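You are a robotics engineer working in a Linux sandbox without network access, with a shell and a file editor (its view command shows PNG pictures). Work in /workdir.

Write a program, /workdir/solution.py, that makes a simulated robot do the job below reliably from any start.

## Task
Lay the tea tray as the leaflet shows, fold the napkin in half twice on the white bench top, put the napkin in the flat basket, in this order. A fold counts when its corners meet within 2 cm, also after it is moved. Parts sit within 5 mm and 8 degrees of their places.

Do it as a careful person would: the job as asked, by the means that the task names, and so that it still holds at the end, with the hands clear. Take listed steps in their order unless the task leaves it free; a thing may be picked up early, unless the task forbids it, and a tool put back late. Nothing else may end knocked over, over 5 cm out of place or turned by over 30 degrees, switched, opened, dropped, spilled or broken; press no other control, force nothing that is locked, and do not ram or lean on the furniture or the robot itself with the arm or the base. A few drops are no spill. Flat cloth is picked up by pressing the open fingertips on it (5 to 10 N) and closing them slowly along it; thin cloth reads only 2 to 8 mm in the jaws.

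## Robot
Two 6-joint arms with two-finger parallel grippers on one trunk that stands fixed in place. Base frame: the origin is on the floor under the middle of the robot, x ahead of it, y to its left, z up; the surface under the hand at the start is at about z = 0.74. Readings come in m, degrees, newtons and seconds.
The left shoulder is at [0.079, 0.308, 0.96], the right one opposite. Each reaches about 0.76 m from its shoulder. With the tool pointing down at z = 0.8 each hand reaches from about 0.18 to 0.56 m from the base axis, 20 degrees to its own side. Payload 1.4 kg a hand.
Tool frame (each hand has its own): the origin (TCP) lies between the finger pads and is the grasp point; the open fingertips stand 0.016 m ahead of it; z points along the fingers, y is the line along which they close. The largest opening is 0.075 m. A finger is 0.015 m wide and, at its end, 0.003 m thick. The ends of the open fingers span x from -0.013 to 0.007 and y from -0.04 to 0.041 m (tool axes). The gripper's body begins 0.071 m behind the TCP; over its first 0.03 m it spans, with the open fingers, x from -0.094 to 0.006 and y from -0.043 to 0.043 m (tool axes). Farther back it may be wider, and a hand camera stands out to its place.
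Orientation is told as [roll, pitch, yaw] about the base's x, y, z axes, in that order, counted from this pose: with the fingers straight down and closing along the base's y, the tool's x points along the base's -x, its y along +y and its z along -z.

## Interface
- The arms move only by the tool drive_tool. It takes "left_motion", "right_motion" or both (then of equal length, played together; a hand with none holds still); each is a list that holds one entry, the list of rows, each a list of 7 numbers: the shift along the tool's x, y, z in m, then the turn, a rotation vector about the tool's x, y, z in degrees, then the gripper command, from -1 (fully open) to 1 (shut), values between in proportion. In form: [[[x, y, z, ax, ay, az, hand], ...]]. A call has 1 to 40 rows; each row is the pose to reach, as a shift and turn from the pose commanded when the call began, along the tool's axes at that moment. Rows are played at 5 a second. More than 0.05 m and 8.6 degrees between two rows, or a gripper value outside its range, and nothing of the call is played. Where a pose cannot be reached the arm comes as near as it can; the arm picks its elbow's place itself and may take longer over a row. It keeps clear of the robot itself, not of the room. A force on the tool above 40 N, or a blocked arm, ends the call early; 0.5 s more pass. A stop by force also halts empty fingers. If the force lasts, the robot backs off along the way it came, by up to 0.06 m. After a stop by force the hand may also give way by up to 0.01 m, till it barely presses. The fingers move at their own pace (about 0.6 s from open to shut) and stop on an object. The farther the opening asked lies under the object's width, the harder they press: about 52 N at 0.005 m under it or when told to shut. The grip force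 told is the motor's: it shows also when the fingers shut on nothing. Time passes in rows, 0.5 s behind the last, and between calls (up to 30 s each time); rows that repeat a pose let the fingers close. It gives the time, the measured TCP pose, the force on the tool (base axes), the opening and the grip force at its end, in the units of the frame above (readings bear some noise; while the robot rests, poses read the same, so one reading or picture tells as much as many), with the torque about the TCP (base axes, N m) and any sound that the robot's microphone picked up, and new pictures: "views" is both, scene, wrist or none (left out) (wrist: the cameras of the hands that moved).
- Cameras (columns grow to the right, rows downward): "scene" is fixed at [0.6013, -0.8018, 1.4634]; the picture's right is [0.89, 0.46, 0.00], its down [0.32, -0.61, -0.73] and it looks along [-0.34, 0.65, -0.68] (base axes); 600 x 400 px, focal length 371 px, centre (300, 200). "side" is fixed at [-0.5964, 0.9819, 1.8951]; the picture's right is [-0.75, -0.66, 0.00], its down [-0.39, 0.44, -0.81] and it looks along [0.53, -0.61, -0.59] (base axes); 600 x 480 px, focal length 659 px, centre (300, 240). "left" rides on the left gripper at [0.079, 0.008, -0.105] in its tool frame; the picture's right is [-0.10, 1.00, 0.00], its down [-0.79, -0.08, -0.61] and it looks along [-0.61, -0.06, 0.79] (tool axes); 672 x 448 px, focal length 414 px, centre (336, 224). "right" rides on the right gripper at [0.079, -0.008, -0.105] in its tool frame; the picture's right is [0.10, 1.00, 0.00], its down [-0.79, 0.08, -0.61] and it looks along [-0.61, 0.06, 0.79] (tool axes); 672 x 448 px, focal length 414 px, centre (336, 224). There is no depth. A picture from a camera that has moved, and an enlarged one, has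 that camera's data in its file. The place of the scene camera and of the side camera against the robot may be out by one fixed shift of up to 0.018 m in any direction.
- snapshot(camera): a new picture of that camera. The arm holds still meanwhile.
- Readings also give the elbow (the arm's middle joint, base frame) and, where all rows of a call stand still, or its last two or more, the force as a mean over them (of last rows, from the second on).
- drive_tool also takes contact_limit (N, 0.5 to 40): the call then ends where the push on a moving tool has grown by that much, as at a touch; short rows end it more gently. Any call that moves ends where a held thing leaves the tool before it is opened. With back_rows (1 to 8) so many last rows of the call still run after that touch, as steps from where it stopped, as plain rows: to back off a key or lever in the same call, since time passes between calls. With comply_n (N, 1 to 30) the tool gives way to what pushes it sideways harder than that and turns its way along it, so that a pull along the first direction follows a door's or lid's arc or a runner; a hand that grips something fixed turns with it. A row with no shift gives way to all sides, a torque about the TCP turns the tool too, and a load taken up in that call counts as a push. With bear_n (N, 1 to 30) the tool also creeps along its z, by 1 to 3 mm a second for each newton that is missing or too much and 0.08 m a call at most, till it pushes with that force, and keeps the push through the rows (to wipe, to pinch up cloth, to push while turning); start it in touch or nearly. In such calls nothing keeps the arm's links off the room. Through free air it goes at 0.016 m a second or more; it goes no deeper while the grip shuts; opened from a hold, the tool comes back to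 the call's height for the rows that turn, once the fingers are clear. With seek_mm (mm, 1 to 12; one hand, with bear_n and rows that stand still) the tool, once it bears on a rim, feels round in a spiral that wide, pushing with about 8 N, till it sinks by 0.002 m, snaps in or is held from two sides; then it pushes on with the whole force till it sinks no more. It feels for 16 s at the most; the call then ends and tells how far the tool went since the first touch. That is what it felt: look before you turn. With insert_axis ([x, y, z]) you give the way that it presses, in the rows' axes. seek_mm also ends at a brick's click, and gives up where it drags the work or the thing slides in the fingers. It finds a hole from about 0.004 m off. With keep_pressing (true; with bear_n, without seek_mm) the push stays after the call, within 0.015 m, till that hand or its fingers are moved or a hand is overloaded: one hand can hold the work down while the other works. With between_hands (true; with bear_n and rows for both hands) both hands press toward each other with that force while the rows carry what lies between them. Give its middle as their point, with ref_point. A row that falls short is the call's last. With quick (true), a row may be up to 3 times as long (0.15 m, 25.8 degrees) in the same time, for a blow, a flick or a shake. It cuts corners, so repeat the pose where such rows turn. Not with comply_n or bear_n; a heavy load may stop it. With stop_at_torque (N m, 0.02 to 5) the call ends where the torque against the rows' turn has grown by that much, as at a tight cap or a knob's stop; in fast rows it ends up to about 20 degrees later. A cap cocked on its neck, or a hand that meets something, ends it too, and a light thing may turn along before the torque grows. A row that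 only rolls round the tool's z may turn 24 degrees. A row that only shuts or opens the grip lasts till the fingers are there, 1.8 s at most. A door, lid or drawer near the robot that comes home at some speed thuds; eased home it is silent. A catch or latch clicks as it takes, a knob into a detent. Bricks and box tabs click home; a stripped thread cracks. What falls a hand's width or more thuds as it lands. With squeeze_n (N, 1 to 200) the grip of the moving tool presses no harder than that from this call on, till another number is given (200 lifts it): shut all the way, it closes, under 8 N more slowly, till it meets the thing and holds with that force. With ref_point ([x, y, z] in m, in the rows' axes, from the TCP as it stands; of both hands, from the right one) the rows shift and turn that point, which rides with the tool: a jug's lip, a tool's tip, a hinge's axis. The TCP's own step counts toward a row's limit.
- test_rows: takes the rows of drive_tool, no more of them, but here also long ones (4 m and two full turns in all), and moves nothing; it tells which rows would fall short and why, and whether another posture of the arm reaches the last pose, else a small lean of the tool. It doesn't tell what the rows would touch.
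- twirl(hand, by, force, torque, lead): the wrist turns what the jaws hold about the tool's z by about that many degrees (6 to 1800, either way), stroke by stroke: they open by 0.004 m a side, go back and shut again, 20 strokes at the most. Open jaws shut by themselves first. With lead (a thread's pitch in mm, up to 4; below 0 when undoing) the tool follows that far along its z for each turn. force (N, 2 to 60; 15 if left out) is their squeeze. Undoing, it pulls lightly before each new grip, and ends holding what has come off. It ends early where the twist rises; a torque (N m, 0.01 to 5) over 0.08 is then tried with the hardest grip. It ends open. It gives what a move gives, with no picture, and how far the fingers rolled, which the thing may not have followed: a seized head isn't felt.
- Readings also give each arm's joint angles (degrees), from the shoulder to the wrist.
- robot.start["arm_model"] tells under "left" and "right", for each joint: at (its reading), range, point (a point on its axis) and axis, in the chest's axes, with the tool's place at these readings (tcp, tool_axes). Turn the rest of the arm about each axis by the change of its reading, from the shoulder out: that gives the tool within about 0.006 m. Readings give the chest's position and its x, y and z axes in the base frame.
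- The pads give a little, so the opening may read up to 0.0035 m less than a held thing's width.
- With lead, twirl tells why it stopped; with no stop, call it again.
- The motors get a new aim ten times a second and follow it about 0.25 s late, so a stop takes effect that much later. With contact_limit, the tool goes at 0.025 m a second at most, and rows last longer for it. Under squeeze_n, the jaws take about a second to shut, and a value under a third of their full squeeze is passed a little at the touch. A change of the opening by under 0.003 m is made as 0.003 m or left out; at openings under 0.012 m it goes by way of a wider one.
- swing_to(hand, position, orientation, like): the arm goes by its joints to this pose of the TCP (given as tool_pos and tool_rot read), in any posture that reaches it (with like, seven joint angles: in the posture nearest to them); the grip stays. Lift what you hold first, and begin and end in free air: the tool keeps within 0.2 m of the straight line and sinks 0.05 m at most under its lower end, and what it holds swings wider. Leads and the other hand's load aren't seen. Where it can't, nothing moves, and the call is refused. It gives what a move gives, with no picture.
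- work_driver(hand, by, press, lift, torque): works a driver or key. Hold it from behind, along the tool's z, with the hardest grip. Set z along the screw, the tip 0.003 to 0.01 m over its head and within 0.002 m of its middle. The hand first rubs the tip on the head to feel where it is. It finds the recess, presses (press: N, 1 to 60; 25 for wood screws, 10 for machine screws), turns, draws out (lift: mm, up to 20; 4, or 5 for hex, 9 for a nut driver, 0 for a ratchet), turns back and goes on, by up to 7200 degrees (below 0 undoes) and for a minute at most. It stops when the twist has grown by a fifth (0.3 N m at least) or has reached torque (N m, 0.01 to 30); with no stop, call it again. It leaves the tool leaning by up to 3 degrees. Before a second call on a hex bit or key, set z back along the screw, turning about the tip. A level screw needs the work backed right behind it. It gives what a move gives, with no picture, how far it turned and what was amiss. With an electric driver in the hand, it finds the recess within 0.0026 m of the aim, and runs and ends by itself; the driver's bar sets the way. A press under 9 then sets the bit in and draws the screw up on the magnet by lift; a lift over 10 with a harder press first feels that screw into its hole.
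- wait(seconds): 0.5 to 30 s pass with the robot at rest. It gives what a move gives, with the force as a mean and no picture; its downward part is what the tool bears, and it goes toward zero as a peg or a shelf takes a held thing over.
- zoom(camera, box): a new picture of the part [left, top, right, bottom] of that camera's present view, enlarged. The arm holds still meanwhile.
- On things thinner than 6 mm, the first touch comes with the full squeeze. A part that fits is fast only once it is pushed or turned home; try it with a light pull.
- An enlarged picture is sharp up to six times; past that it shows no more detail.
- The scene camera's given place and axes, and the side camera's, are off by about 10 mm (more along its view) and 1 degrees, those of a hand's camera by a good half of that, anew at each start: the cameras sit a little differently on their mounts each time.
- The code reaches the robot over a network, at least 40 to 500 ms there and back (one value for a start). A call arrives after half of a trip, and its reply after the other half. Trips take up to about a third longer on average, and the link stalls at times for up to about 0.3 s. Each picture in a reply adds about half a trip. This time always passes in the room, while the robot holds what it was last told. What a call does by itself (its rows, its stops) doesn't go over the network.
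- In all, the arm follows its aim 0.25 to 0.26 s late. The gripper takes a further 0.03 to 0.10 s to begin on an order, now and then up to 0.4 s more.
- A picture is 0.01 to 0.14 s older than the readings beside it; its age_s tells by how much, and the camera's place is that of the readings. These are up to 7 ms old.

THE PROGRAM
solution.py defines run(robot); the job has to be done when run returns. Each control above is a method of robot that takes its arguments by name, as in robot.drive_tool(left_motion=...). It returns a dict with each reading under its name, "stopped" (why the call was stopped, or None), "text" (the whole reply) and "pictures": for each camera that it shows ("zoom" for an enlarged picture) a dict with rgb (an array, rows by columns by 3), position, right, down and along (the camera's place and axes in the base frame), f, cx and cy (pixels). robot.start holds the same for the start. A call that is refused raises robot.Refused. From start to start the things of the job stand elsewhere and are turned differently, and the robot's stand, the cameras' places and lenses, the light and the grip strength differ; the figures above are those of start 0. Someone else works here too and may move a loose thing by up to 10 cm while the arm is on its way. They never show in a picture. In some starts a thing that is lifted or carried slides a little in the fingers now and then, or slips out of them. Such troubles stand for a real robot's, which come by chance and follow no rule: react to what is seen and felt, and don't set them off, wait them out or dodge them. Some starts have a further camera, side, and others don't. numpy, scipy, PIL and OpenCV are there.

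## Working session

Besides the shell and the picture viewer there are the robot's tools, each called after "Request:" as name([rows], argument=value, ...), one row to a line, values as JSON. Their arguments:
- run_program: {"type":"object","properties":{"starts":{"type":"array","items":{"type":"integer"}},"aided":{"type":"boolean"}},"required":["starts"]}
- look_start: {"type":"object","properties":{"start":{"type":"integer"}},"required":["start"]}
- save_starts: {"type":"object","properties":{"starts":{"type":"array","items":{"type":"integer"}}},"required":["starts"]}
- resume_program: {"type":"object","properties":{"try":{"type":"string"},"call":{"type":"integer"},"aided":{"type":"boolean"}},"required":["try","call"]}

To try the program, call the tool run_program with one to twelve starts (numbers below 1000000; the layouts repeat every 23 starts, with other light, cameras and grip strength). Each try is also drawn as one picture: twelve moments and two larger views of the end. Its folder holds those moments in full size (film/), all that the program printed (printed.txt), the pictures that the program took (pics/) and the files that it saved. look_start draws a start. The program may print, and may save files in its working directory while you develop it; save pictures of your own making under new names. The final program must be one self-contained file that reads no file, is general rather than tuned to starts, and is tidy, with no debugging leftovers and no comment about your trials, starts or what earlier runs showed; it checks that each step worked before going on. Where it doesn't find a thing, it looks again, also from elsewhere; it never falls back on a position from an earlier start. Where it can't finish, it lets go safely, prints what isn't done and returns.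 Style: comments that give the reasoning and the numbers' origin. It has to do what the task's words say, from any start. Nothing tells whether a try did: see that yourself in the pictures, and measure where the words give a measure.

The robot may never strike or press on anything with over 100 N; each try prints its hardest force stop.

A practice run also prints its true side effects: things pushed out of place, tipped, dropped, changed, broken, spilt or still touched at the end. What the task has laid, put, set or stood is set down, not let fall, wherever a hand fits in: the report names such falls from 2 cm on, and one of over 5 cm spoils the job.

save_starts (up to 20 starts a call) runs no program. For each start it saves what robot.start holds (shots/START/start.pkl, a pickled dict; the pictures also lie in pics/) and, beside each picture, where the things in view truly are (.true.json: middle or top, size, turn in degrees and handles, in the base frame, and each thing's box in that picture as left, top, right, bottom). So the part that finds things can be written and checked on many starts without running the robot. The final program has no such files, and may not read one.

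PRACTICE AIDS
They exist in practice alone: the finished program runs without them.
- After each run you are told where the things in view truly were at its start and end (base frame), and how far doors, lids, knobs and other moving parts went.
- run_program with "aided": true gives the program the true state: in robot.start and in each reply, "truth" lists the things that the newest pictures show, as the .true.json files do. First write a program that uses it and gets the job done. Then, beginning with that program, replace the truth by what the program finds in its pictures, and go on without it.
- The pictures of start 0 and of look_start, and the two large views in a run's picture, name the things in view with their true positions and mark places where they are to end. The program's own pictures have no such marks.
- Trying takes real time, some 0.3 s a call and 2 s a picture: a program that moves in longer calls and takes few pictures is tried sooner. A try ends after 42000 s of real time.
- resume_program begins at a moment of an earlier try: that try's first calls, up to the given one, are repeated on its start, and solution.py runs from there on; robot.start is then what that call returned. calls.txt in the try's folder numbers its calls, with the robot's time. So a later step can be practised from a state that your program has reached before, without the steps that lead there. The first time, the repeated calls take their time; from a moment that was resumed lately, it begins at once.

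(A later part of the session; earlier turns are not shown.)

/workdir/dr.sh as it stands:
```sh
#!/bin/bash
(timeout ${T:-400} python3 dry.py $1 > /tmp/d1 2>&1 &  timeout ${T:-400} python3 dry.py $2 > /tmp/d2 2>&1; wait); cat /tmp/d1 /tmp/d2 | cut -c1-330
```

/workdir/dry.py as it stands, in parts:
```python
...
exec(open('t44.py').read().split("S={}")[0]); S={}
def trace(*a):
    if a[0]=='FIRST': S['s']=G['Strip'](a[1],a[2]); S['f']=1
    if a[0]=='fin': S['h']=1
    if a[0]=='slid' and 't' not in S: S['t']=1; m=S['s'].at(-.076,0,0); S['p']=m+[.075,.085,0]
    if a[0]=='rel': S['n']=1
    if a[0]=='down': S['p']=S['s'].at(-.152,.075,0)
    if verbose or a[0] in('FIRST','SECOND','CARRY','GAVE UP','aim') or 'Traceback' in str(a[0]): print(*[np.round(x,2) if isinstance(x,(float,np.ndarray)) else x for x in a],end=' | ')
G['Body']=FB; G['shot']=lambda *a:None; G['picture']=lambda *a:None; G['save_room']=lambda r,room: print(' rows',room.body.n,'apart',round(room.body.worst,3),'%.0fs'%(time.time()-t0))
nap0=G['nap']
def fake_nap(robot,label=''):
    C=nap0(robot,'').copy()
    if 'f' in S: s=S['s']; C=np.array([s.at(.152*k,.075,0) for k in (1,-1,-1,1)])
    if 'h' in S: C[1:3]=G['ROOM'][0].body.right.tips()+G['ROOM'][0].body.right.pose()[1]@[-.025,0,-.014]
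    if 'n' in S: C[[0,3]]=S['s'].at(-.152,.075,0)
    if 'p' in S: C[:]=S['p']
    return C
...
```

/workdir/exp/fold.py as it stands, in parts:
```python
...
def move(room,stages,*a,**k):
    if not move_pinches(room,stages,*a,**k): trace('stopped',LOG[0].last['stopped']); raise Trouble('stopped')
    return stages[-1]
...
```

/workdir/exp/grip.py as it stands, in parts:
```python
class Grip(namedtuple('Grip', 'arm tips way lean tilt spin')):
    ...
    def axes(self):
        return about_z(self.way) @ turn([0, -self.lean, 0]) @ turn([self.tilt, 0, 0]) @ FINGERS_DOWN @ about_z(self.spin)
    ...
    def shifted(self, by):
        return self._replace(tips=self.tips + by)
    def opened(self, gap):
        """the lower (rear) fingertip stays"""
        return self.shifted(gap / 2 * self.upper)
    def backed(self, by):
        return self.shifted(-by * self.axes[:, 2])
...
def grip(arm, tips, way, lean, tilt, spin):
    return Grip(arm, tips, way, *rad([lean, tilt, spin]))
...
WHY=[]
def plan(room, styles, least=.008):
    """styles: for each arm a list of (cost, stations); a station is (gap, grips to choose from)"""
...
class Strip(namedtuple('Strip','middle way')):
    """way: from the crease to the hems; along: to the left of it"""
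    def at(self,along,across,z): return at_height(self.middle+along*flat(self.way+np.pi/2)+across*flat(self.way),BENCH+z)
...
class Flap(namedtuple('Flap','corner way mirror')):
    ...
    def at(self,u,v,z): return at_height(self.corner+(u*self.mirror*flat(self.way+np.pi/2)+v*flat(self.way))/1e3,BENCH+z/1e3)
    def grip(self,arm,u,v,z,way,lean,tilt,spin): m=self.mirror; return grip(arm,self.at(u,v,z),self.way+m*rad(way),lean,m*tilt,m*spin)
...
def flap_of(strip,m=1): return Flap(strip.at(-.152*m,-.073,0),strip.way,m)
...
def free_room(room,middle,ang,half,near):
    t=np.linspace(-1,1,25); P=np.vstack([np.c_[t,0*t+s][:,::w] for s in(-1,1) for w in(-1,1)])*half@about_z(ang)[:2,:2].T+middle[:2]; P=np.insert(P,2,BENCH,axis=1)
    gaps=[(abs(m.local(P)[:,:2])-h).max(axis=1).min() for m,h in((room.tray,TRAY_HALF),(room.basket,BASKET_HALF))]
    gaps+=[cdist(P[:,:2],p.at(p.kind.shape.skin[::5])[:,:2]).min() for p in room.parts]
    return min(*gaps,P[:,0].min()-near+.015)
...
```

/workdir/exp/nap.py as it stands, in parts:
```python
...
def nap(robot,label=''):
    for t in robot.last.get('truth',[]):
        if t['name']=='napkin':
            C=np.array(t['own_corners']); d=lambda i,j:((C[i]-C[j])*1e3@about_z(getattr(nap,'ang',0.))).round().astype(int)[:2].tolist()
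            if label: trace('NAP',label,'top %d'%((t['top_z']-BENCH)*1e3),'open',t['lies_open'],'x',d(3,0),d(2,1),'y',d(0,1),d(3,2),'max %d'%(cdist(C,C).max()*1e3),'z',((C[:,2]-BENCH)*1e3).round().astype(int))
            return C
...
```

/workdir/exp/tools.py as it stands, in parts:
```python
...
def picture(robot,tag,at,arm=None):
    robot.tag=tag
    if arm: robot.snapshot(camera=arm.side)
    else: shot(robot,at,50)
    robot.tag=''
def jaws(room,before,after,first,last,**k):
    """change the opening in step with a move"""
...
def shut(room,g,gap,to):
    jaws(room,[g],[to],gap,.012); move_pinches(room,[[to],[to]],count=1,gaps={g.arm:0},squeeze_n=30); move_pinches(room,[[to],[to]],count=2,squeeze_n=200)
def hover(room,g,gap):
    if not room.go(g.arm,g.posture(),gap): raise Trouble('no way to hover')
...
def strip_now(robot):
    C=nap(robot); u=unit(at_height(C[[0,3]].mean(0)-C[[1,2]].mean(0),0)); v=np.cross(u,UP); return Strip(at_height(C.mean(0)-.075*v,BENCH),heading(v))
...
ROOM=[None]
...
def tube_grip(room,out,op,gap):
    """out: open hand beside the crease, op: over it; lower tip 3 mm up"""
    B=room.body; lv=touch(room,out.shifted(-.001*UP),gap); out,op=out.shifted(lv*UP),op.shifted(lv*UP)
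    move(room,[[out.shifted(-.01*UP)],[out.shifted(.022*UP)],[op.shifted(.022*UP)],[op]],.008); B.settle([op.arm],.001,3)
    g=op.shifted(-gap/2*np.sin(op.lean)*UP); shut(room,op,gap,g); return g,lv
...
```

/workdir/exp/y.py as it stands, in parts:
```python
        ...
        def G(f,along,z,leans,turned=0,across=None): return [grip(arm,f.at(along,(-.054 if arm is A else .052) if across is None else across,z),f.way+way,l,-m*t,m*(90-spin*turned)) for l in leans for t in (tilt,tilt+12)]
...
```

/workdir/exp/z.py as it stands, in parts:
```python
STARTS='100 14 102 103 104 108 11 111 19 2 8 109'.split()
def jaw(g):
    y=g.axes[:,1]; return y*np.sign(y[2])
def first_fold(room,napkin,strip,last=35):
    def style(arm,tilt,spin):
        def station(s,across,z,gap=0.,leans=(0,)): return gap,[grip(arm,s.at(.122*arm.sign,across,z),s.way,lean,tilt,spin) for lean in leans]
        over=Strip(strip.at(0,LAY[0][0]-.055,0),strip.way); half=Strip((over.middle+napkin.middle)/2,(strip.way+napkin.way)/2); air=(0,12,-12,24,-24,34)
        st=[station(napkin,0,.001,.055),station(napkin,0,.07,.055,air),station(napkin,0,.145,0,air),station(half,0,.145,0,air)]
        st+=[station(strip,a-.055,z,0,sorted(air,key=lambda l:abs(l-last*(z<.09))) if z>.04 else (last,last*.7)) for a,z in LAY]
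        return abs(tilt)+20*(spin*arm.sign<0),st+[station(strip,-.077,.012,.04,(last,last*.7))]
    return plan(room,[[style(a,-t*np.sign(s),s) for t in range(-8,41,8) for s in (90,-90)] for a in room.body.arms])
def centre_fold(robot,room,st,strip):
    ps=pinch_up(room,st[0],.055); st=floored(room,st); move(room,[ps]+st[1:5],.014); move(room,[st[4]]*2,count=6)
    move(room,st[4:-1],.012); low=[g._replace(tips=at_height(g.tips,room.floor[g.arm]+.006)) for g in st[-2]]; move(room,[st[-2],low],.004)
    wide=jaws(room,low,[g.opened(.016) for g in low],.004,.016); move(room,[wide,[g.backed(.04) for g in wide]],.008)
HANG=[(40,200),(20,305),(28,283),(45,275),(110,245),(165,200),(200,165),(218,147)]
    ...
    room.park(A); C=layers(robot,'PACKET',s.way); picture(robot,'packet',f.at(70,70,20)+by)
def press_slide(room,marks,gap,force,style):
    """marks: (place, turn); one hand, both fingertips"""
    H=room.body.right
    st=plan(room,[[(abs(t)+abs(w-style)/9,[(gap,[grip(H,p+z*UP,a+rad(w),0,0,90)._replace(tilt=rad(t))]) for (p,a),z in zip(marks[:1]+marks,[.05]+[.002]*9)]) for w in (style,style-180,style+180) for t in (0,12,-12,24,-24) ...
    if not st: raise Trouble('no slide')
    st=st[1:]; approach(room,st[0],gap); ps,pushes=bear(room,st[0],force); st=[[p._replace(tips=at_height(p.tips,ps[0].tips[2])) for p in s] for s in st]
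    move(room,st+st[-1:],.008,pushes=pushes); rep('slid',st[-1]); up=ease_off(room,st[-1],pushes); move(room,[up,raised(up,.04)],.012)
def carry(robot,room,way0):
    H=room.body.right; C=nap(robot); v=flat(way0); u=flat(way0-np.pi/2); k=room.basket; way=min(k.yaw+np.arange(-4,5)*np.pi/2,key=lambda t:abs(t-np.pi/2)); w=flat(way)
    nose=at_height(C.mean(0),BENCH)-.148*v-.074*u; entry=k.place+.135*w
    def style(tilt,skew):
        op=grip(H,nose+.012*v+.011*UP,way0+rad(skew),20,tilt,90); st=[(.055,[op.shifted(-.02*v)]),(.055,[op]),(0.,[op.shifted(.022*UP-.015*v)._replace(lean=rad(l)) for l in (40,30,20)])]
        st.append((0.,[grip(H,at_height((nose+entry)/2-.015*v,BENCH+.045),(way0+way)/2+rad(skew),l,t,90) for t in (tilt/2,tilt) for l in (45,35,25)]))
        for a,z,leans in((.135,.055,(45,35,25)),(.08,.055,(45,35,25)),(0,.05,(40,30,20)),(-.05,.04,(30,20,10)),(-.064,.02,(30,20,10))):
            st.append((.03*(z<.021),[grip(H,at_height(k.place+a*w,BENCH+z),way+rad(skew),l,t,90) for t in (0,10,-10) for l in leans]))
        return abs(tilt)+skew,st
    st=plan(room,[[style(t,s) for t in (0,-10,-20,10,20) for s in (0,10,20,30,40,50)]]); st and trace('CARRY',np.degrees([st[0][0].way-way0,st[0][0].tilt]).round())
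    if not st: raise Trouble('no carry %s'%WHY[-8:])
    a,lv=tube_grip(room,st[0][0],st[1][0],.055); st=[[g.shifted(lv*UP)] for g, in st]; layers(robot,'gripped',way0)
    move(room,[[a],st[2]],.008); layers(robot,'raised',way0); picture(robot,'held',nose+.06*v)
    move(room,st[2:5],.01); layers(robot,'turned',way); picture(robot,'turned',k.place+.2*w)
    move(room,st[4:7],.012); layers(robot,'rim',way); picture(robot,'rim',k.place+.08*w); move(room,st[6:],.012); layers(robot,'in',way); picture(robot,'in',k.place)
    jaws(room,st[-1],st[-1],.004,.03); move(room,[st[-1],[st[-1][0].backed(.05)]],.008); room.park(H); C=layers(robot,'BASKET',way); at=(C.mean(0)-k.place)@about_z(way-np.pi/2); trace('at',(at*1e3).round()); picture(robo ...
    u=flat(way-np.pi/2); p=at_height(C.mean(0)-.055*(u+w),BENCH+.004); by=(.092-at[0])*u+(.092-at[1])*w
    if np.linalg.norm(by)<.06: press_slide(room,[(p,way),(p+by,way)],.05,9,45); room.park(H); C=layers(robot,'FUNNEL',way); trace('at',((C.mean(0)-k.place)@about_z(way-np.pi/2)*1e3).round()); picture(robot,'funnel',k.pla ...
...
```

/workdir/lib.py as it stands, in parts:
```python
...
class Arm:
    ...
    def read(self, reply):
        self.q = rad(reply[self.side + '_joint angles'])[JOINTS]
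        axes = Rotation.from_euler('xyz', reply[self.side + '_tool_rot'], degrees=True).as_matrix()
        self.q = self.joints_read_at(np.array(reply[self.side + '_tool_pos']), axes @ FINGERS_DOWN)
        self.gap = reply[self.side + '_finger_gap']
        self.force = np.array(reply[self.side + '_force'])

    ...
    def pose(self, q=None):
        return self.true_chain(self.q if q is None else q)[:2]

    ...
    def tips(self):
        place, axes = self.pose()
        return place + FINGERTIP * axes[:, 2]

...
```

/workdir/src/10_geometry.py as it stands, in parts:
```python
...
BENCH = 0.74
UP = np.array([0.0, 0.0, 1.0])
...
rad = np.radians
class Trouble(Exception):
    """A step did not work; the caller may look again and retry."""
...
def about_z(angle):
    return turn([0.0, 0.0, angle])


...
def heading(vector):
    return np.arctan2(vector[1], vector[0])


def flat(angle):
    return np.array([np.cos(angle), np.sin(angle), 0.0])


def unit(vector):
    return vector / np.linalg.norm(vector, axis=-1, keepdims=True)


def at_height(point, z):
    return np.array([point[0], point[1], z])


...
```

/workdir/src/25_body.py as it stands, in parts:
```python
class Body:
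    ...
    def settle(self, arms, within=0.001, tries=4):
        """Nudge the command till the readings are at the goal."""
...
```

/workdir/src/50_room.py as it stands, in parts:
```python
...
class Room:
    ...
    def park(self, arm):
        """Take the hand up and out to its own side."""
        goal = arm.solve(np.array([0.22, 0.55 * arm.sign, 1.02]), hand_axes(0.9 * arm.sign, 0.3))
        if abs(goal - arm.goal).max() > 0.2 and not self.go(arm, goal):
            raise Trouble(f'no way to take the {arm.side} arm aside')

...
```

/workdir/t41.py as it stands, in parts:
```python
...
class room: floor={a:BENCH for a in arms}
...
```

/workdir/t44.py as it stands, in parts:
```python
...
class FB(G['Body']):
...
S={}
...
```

View /workdir/v/a.png

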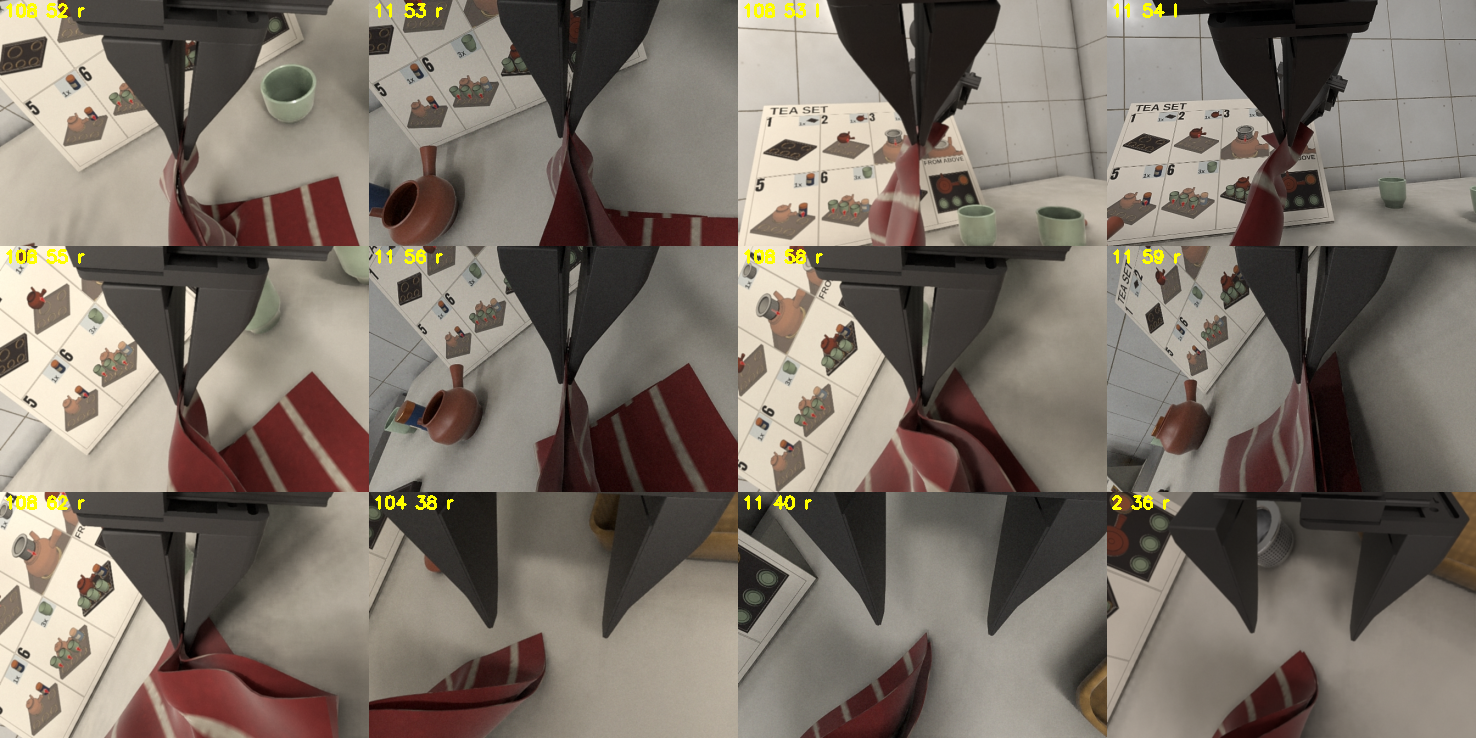

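```bash
cd /workdir
python3 - <<'EOF'
s=open('/workdir/exp/z.py').read()
head=s[:s.index("HANG=")]; ps=s[s.index("def press_slide"):s.index("def carry")]
body='''HANG=[(40,200,0),(20,305,0),(28,283,.3),(45,275,.6),(110,245,1),(165,200,1),(200,165,1),(215,147,.8)]
BACK=[(172,132),(132,97),(100,59),(79,29)]
def second_fold(room,f,knob,shift=0):
    A,B=room.body.arms[::f.mirror]
    def tube(w0,tilt,last):
        op=f.grip(A,19,13,10,w0,20,-tilt,90); fin=[f.grip(A,68,58,96,w,l,0,0) for w,l in((-45,45),(-45,55),(-30,45),(-30,55))]
        st=[(.04,[op.shifted(-.02*f.v)]),(.04,[op]),(0.,[f.grip(A,28,20,45,w0-10,35,-tilt*.8,65)]),(0.,[f.grip(A,50,43,80,-25,45,-tilt/2,35)])]+[(0.,fin)]*4
        st+=[(0.,[f.grip(A,45,25,110,w,l,0,0) for w,l in((-25,50),(-10,50),(-25,40))])]
        st+=[(0.,[f.grip(A,u+shift,18,z,w,l,0,-knob*k) for w in(-5,-20,10) for l in (55,45,65)]) for u,z,k in HANG]
        st+=[(0.,[f.grip(A,u+shift,17,z,w,l+c,0,last*s) for w in (0,-15) for c in (0,-10,-20)]) for (u,z),l,s in zip(BACK,(55,52,48,45),(0,.45,.8,1))]
        return abs(w0)+abs(tilt)+(85-last)/2,st+[(.02,[g.shifted(-.035*f.v+.006*UP) for g in st[-1][1]])]
    def hem(w0,lean,spin,way):
        g=f.grip(B,33,112,19,w0,lean,0,spin); out=g.shifted(-.045*f.u+.015*UP)
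        st=[(.064,[out.shifted(.05*UP-.02*f.u)])]*5+[(.064,[out]),(.064,[g]),(0.,[g])]
        st+=[(0.,[f.grip(B,35,120,70,90,l,-t,120) for t in (0,12,24) for l in (30,40,50)])]
        st+=[(0.,[f.grip(B,u+shift,122,z,90,l,-t,s) for s in(100,115) for t in (0,12,24) for l in (15,25,35,45,55)]) for u,z,_ in HANG]
        st+=[(0.,[f.grip(B,u+shift,122,z-8*k,90+k*(way-90),l+c,-t,100-10*k) for t in (0,12,24) for c in (0,10,-10)]) for (u,z),l,k in zip(BACK,(32,42,50,55),(.25,.55,.85,1))]
        return abs(w0-90)/2+abs(lean-45)+abs(spin-130)/2+abs(way-75),st+[st[-1]]
    return plan(room,[[tube(w,t,l) for l in (85,65) for w in(0,-15) for t in (0,12,-10)],[hem(w,l,130,e) for w in (90,70) for l in (45,35) for e in (75,60,90)]])
ORDER=[2,1,0,3]
def tell(robot,f,label):
    """L1..L4 in the flap's frame"""
    C=nap(robot)[ORDER]; L=(C-f.at(0,0,0))@np.c_[f.u,f.v,UP]*1e3
    trace(label,*[str(l.round().astype(int).tolist()).replace(' ','') for l in L],*['%.1f'%(a.gap*1e3) for a in ROOM[0].body.arms]); return C
def layers(robot,label,way):
    """L1..L4 against their mean: x toward the open end, y toward the hems"""
    C=nap(robot)[ORDER]; L=(C-C.mean(0))@np.c_[flat(way+np.pi/2),flat(way),UP]*1e3
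    trace(label,*[str(l.round().astype(int).tolist()).replace(' ','') for l in L],'max %d'%(cdist(C,C).max()*1e3),*['%.1f'%(a.gap*1e3) for a in ROOM[0].body.arms]); return C
def fold2(robot,room,f,st,shift):
    B=room.body; A,H=B.arms[::f.mirror]; d=lambda g:np.degrees(g[3:]).round().astype(int); F=np.c_[f.u,f.v,UP]*1e3
    trace('SECOND',shift,f.corner,'A',d(st[0][0]),d(st[14][0]),d(st[-2][0]),'B',d(st[6][1]),d(st[14][1]),d(st[-2][1]),'sp %d'%(plan.space*1e3))
    room.park(H)
    for deeper,lean in ((0,20),(.007,10)):
        a,lv=tube_grip(room,*[g.shifted(deeper*f.v-(.002+.0035*(lean<20))*UP*k)._replace(lean=rad(lean)) for k,g in enumerate((st[0][0],st[1][0]))],.04)
        if A.gap>.0008: break
        trace('empty'); jaws(room,[a],[a.opened(.04)],.004,.04); move(room,[[a.opened(.04)],[a.opened(.04).shifted(.04*UP)]])
    else: raise Trouble('empty')
    st=[[x.shifted(lv*UP),y.shifted((room.floor[H]-BENCH+.001)*UP)] for x,y in st]
    move(room,[[a]]+[x[:1] for x in st[2:5]],.012); B.settle([A],.002,2); C=tell(robot,f,'fin')
    by=(C[2:].mean(0)-f.at(3,127,4))*[1,1,.5]; by*=np.linalg.norm(by)<.04
    for k in range(4,8): st[k][1]=st[k][1].shifted(by)
    hover(room,st[4][1],.064); move(room,[st[4][1:],st[5][1:]],.012); B.settle([H],.0015,2); picture(robot,'enter',0,H); move(room,[st[5][1:],st[6][1:]],.008); B.settle([H],.0015,2)
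    shut(room,st[6][1],.064,st[7][1]); tell(robot,f,'grip')
    lead=.01
    def led(k,lead):
        way=-UP if k<17 else unit(f.at(212+shift,0,0)-f.at(BACK[k-17][0]+shift,0,BACK[k-17][1]))
        return [st[k][0].shifted(lead/2*way),st[k][1].shifted(-lead/2*way)]
    hang=led(10,lead); move(room,st[7:9]+[led(9,lead),hang,hang],.014); C=tell(robot,f,'hang')
    trace('rel',*[((c-H.tips())@H.pose()[1]*1e3).round() for c in C[2:]])
    if max(np.linalg.norm(c-H.tips()) for c in C[2:])>.065: raise Trouble('no grip')
    lead+=np.clip((.14-(C[:2].mean(0)-f.at(0,0,0))@f.v)*.104/.29,-.025,.025); lower=[led(k,lead) for k in range(10,21)]
    move(room,[hang]+lower[:1]*3,.004); tell(robot,f,'square %d'%(lead*1e3)); picture(robot,'hang',f.at(20,70,130))
    move(room,lower[:4],.012); tell(robot,f,'touch'); move(room,lower[3:7],.012); C=tell(robot,f,'apex'); picture(robot,'apex',f.at(110,70,50)); picture(robot,'apexB',0,H)
    local=(C[2:].mean(0)-H.tips())@H.pose()[1]; by=at_height(C[:2].mean(0)-f.at(60+shift,148,0),0); trace('aim',(by@F).round()[:2])
    rest=[lower[6]]+[[g.shifted(by) for g in gs] for gs in lower[7:]]
    move(room,rest[:3],.01); tell(robot,f,'mid'); picture(robot,'midB',0,H); move(room,rest[2:]+rest[-1:],.008); down=rest[-1]; layers(robot,'down',f.way); middle=f.at(135+shift,70,20)+by; picture(robot,'down',middle)
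    a,=jaws(room,down[:1],[down[0].shifted(.008*jaw(down[0]))],.004,.02); out=a.shifted(-.035*f.v+.006*UP); move(room,[[a],[out]],.008); C=nap(robot)[ORDER]
    b=down[1]; W=flat(b.way); X=unit(at_height(b.axes[:,0]-b.axes[:,0]@W*W,0)); N=C[:2].mean(0)
    low=b._replace(tips=at_height(N-local[0]*X-local[2]*W,room.floor[H]+.009)); trace('aimB',((low.tips-b.tips)@F).round()); move(room,[[b],[low],[low]],.006); layers(robot,'low',f.way); picture(robot,'lowB',0,H)
    wide=low.opened(.016); jaws(room,[low],[wide],.004,.016); off=wide.backed(.05); move(room,[[wide],[off],[off.shifted(.03*UP)]],.008)
    room.park(H); C=layers(robot,'PACKET',f.way); picture(robot,'packet',middle); picture(robot,'packetA',0,A)
def carry(robot,room,f):
    H=room.body.right; C=nap(robot); way0,u,v=f.way,f.u,f.v; k=room.basket; way=min(k.yaw+np.arange(-4,5)*np.pi/2,key=lambda t:abs(t-np.pi/2)); w=flat(way)
    nose=at_height(C.mean(0),BENCH)-.148*v+.074*u; entry=k.place+.135*w
    def style(tilt,skew):
        op=grip(H,nose+.013*v+.0105*UP,way0+rad(skew),20,tilt,90); st=[(.06,[op.shifted(-.02*v)]),(.06,[op]),(0.,[op.shifted(.022*UP-.015*v)._replace(lean=rad(l)) for l in (40,30,20)])]
        st.append((0.,[grip(H,at_height((nose+entry)/2-.015*v,BENCH+.045),(way0+way)/2+rad(skew),l,t,90) for t in (tilt/2,tilt) for l in (45,35,25)]))
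        for a,z,leans in((.135,.055,(45,35,25)),(.08,.055,(45,35,25)),(0,.05,(40,30,20)),(-.05,.04,(30,20,10)),(-.064,.02,(30,20,10))):
            st.append((.03*(z<.021),[grip(H,at_height(k.place+a*w,BENCH+z),way+rad(skew),l,t,90) for t in (0,10,-10) for l in leans]))
        return abs(tilt)+skew,st
    st=plan(room,[[style(t,s) for t in (0,-10,-20,10,20) for s in (0,10,20,30,40,50)]]); st and trace('CARRY',np.degrees([st[0][0].way-way0,st[0][0].tilt]).round(),((nose-k.place)@about_z(way-np.pi/2)*1e3).round())
    if not st: raise Trouble('no carry %s'%WHY[-8:])
    a,lv=tube_grip(room,st[0][0],st[1][0],.06); st=[[g.shifted(lv*UP)] for g, in st]; layers(robot,'gripped',way0)
    move(room,[[a],st[2]],.008); picture(robot,'held',nose+.06*v); picture(robot,'heldA',0,H)
    move(room,st[2:5],.01); layers(robot,'turned',way); picture(robot,'turned',k.place+.2*w)
    move(room,st[4:7],.012); layers(robot,'rim',way); picture(robot,'rim',k.place+.08*w); move(room,st[6:],.012); layers(robot,'in',way)
    jaws(room,st[-1],st[-1],.004,.03); move(room,[st[-1],[st[-1][0].backed(.05)]],.008); room.park(H); C=layers(robot,'BASKET',way); trace('at',((C.mean(0)-k.place)@about_z(way-np.pi/2)*1e3).round()); picture(robot,'basket',k.place)
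def strips(room,napkin):
    out=[]
    for x,y,way in product(np.arange(.39,.52,.015),np.arange(-.22,.08,.015),rad([8,16,24,32,40])):
        s=Strip(np.array([x,y,BENCH]),way); free=min(free_room(room,s.middle,way,np.array([.08,.152]),.2),free_room(room,s.at(0,.1,0),way,np.array([.05,.152]),0)+.01)
        if free>.008: out.append((abs(x-.44)+.5*abs(y+.06)+.15*abs(way-.5)+2*max(0,.035-free),s))
    return [s for _,s in sorted(out,key=lambda o:o[0])]
@guarded
def run(robot,room,n):
    i=STARTS.index(n); knob=(0,40,75)[i%3]; C=nap(robot); napkin=Strip(C.mean(0),heading((C[[3,2]]-C[[0,1]]).mean(0)))
    def second(s): return next(((st,shift) for shift in (0,-30) for st in [second_fold(room,flap_of(s,-1),knob,shift)] if st),None)
    for strip in strips(room,napkin)[:120]:
        st=first_fold(room,napkin,strip); two=st and second(strip)
        if two: break
    else: raise Trouble('no plan %s'%WHY[-12:])
    trace('FIRST',strip.middle,strip.way,knob); centre_fold(robot,room,st,strip); s=strip_now(robot); f=flap_of(s,-1); tell(robot,f,'F1')
    st=second(s)
    if not st:
        trace('moved plan'); st=[[g._replace(tips=s.middle+about_z(s.way-strip.way)@(g.tips-strip.middle),way=g.way+s.way-strip.way) for g in gs] for gs in two[0]],two[1]
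    fold2(robot,room,f,*st); carry(robot,room,f)
'''
head=head.replace("'100 14 102 103 104 108 11 111 19 2 8 109'","'100 101 102 103 104 106 107 108 109 111 112 0 2 6 8 11 14 15 18 19 20 21'")
open('/workdir/exp/za.py','w').write(head+body)
s=open('/workdir/dry.py').read()
a=s.index("def trace"); b=s.index("G['Body']=FB")
s=s[:a]+'''def trace(*a):
    if a[0]=='FIRST': S['s']=G['Strip'](a[1],a[2]); S['f']=1
    if a[0]=='fin': S['h']=1
    if a[0]=='SECOND': S['shift']=a[1]/1e3
    if a[0]=='rel': S['n']=1
    if a[0]=='down': S['p']=S['s'].at(.092-S['shift'],.075,0)
    if verbose or a[0] in('FIRST','SECOND','CARRY','GAVE UP') or 'Traceback' in str(a[0]): print(*[np.round(x,2) if isinstance(x,(float,np.ndarray)) else x for x in a],end=' | ')
'''+s[b:]
a=s.index("    if 'h' in S"); b=s.index("    if 'p' in S:")
s=s[:a]+"    if 'h' in S: H=G['ROOM'][0].body.left; C[[0,3]]=H.tips()+H.pose()[1]@[-.025,0,-.01]; C[1:3]=S['s'].at(.092-S['shift'],.07,0)\n"+s[b:]
open('/workdir/dry.py','w').write(s)
EOF
./mk.sh exp/fold.py exp/grip.py exp/tools.py exp/za.py; T=560 ./dr.sh 100,101,102,103,104,106,107,108,109,111,112 0,2,6,8,11,14,15,18,19,20,21
```

```text
100 FIRST [ 0.44 -0.03  0.74] 0.42 0 | SECOND 0 [0.31 0.08 0.74] A [ 20  12 -90] [55  0  0] [ 45   0 -85] B [  45    0 -130] [  25    0 -100] [ 45   0 -90] sp 21 | CARRY [0. 0.] [ 50. 282.   0.] |  rows 632 apart 0.017 5s
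101 FIRST [ 0.45 -0.16  0.74] 0.56 40 | SECOND 0 [ 0.31 -0.07  0.74] A [ 20  12 -90] [55  0 40] [ 45   0 -85] B [  35    0 -130] [  45    0 -100] [ 55   0 -90] sp 14 | CARRY [0. 0.] [ 67. 254.   0.] |  rows 666 apart 0.013 7s
102 FIRST [0.44 0.   0.74] 0.42 75 | SECOND 0 [0.31 0.11 0.74] A [ 20 -10 -90] [55  0 75] [ 45   0 -85] B [  35    0 -130] [  25    0 -100] [ 45   0 -90] sp 8 | CARRY [0. 0.] [ 96. 291.   0.] |  rows 654 apart 0.005 5s
103 FIRST [ 0.44 -0.04  0.74] 0.56 0 | SECOND 0 [0.29 0.05 0.74] A [ 20  12 -90] [55  0  0] [ 45   0 -85] B [  45    0 -130] [  25    0 -100] [ 55   0 -90] sp 15 | CARRY [0. 0.] [ 80. 226.   0.] |  rows 632 apart 0.015 5s
104 FIRST [ 0.44 -0.09  0.74] 0.42 40 | SECOND 0 [0.31 0.02 0.74] A [ 20 -10 -90] [55  0 40] [ 45   0 -85] B [  35    0 -130] [  35    0 -100] [ 55   0 -90] sp 10 | CARRY [0. 0.] [ 97. 286.   0.] |  rows 648 apart 0.013 5s
106 FIRST [ 0.44 -0.04  0.74] 0.28 75 | SECOND 0 [0.32 0.09 0.74] A [ 20 -10 -90] [55  0 75] [ 45   0 -85] B [  35    0 -130] [  35    0 -100] [ 55   0 -90] sp 15 | CARRY [10.  0.] [ 76. 277.   0.] |  rows 653 apart 0.013 5s
107 FIRST [ 0.48 -0.03  0.74] 0.56 0 | SECOND 0 [0.34 0.07 0.74] A [ 20  12 -90] [55  0  0] [ 45   0 -85] B [  45    0 -130] [  35    0 -100] [ 55   0 -90] sp 25 | CARRY [0. 0.] [ 81. 166.   0.] |  rows 629 apart 0.02 15s
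108 FIRST [ 0.42 -0.07  0.74] 0.28 40 | SECOND 0 [0.31 0.06 0.74] A [ 20 -10 -90] [55  0 40] [ 45   0 -85] B [  35    0 -130] [  35    0 -100] [ 55   0 -90] sp 11 | CARRY [0. 0.] [ 62. 284.   0.] |  rows 642 apart 0.013 9s
109 FIRST [ 0.44 -0.15  0.74] 0.56 75 | SECOND 0 [ 0.29 -0.05  0.74] A [ 20  12 -90] [55  0 75] [ 45   0 -85] B [  35    0 -130] [  35    0 -100] [ 55   0 -90] sp 15 | CARRY [0. 0.] [  3. 292.   0.] |  rows 653 apart 0.016 6s
111 FIRST [ 0.45 -0.07  0.74] 0.7 0 | SECOND 0 [ 0.3  -0.    0.74] A [ 20  12 -90] [55  0  0] [ 45   0 -85] B [  35    0 -130] [  25    0 -100] [ 55   0 -90] sp 13 | CARRY [0. 0.] [ 68. 225.   0.] |  rows 631 apart 0.013 8s
112 FIRST [ 0.45 -0.16  0.74] 0.56 40 | SECOND 0 [ 0.31 -0.07  0.74] A [ 20  12 -90] [55  0 40] [ 45   0 -85] B [  35    0 -130] [  45    0 -100] [ 55   0 -90] sp 13 | CARRY [0. 0.] [ 58. 258.   0.] |  rows 660 apart 0.012 6s
0 FIRST [ 0.42 -0.09  0.74] 0.56 75 | SECOND 0 [0.28 0.01 0.74] A [ 20  12 -90] [55  0 75] [ 45   0 -85] B [  35    0 -130] [  25    0 -100] [ 55   0 -90] sp 15 | CARRY [0. 0.] [ 63. 346.   0.] |  rows 657 apart 0.009 9s
2 FIRST [0.44 0.02 0.74] 0.56 0 | SECOND 0 [0.29 0.11 0.74] A [ 20  12 -90] [55  0  0] [ 45   0 -85] B [  45    0 -130] [  15    0 -100] [ 55   0 -90] sp 18 | CARRY [0. 0.] [-31. 273.   0.] |  rows 625 apart 0.01 5s
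6 FIRST [0.44 0.06 0.74] 0.42 40 | SECOND 0 [0.31 0.17 0.74] A [ 20  12 -90] [55  0 40] [ 45   0 -85] B [  45    0 -130] [  15    0 -100] [ 55   0 -90] sp 10 | CARRY [10.  0.] [-48. 249.   0.] |  rows 631 apart 0.011 5s
8 FIRST [ 0.44 -0.03  0.74] 0.42 75 | SECOND 0 [0.31 0.08 0.74] A [ 20  12 -90] [55  0 75] [ 45   0 -85] B [  45    0 -130] [  25    0 -100] [ 55   0 -90] sp 14 | CARRY [0. 0.] [ 46. 289.   0.] |  rows 645 apart 0.015 5s
11 FIRST [ 0.44 -0.04  0.74] 0.56 0 | SECOND 0 [0.29 0.05 0.74] A [ 20  12 -90] [55  0  0] [ 45   0 -85] B [  45    0 -130] [  25    0 -100] [ 55   0 -90] sp 19 | CARRY [0. 0.] [ 76. 228.   0.] |  rows 633 apart 0.012 5s
14 FIRST [ 0.48 -0.07  0.74] 0.7 40 | SECOND 0 [ 0.33 -0.    0.74] A [ 20  12 -90] [55  0 40] [ 45   0 -85] B [  35    0 -130] [  35    0 -100] [ 55   0 -90] sp 9 | CARRY [0. 0.] [123. 214.   0.] |  rows 644 apart 0.011 12s
15 FIRST [0.44 0.05 0.74] 0.56 75 | SECOND 0 [0.29 0.14 0.74] A [ 20  12 -90] [55  0 75] [ 45   0 -85] B [  35    0 -130] [  15    0 -100] [ 55   0 -90] sp 14 | CARRY [0. 0.] [ 44. 250.   0.] |  rows 638 apart 0.012 16s
18 FIRST [ 0.45 -0.15  0.74] 0.56 0 | SECOND 0 [ 0.31 -0.05  0.74] A [ 20  12 -90] [55  0  0] [ 45   0 -85] B [  35    0 -130] [  35    0 -100] [ 55   0 -90] sp 9 | CARRY [0. 0.] [-33. 256.   0.] |  rows 659 apart 0.014 9s
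19 FIRST [ 0.45 -0.07  0.74] 0.7 40 | SECOND 0 [ 0.3  -0.    0.74] A [ 20  12 -90] [55  0 40] [ 45   0 -85] B [  35    0 -130] [  25    0 -100] [ 55   0 -90] sp 9 | CARRY [0. 0.] [ 66. 227.   0.] |  rows 633 apart 0.01 7s
20 FIRST [ 0.45 -0.16  0.74] 0.56 75 | SECOND 0 [ 0.31 -0.07  0.74] A [ 20  12 -90] [55  0 75] [ 45   0 -85] B [  35    0 -130] [  45    0 -100] [ 55   0 -90] sp 14 | CARRY [0. 0.] [ 61. 262.   0.] |  rows 668 apart 0.014 7s
21 GAVE UP no plan [('l', 6), ('l', 6), ('l', 5), ('l', 6), ('l', 6), ('l', 6), ('l', 6), ('l', 6), ('l', 5), ('l', 5), ('l', 6), ('l', 6)] ['run2222', 'run2345'] |  rows 0 apart 1 17s
```

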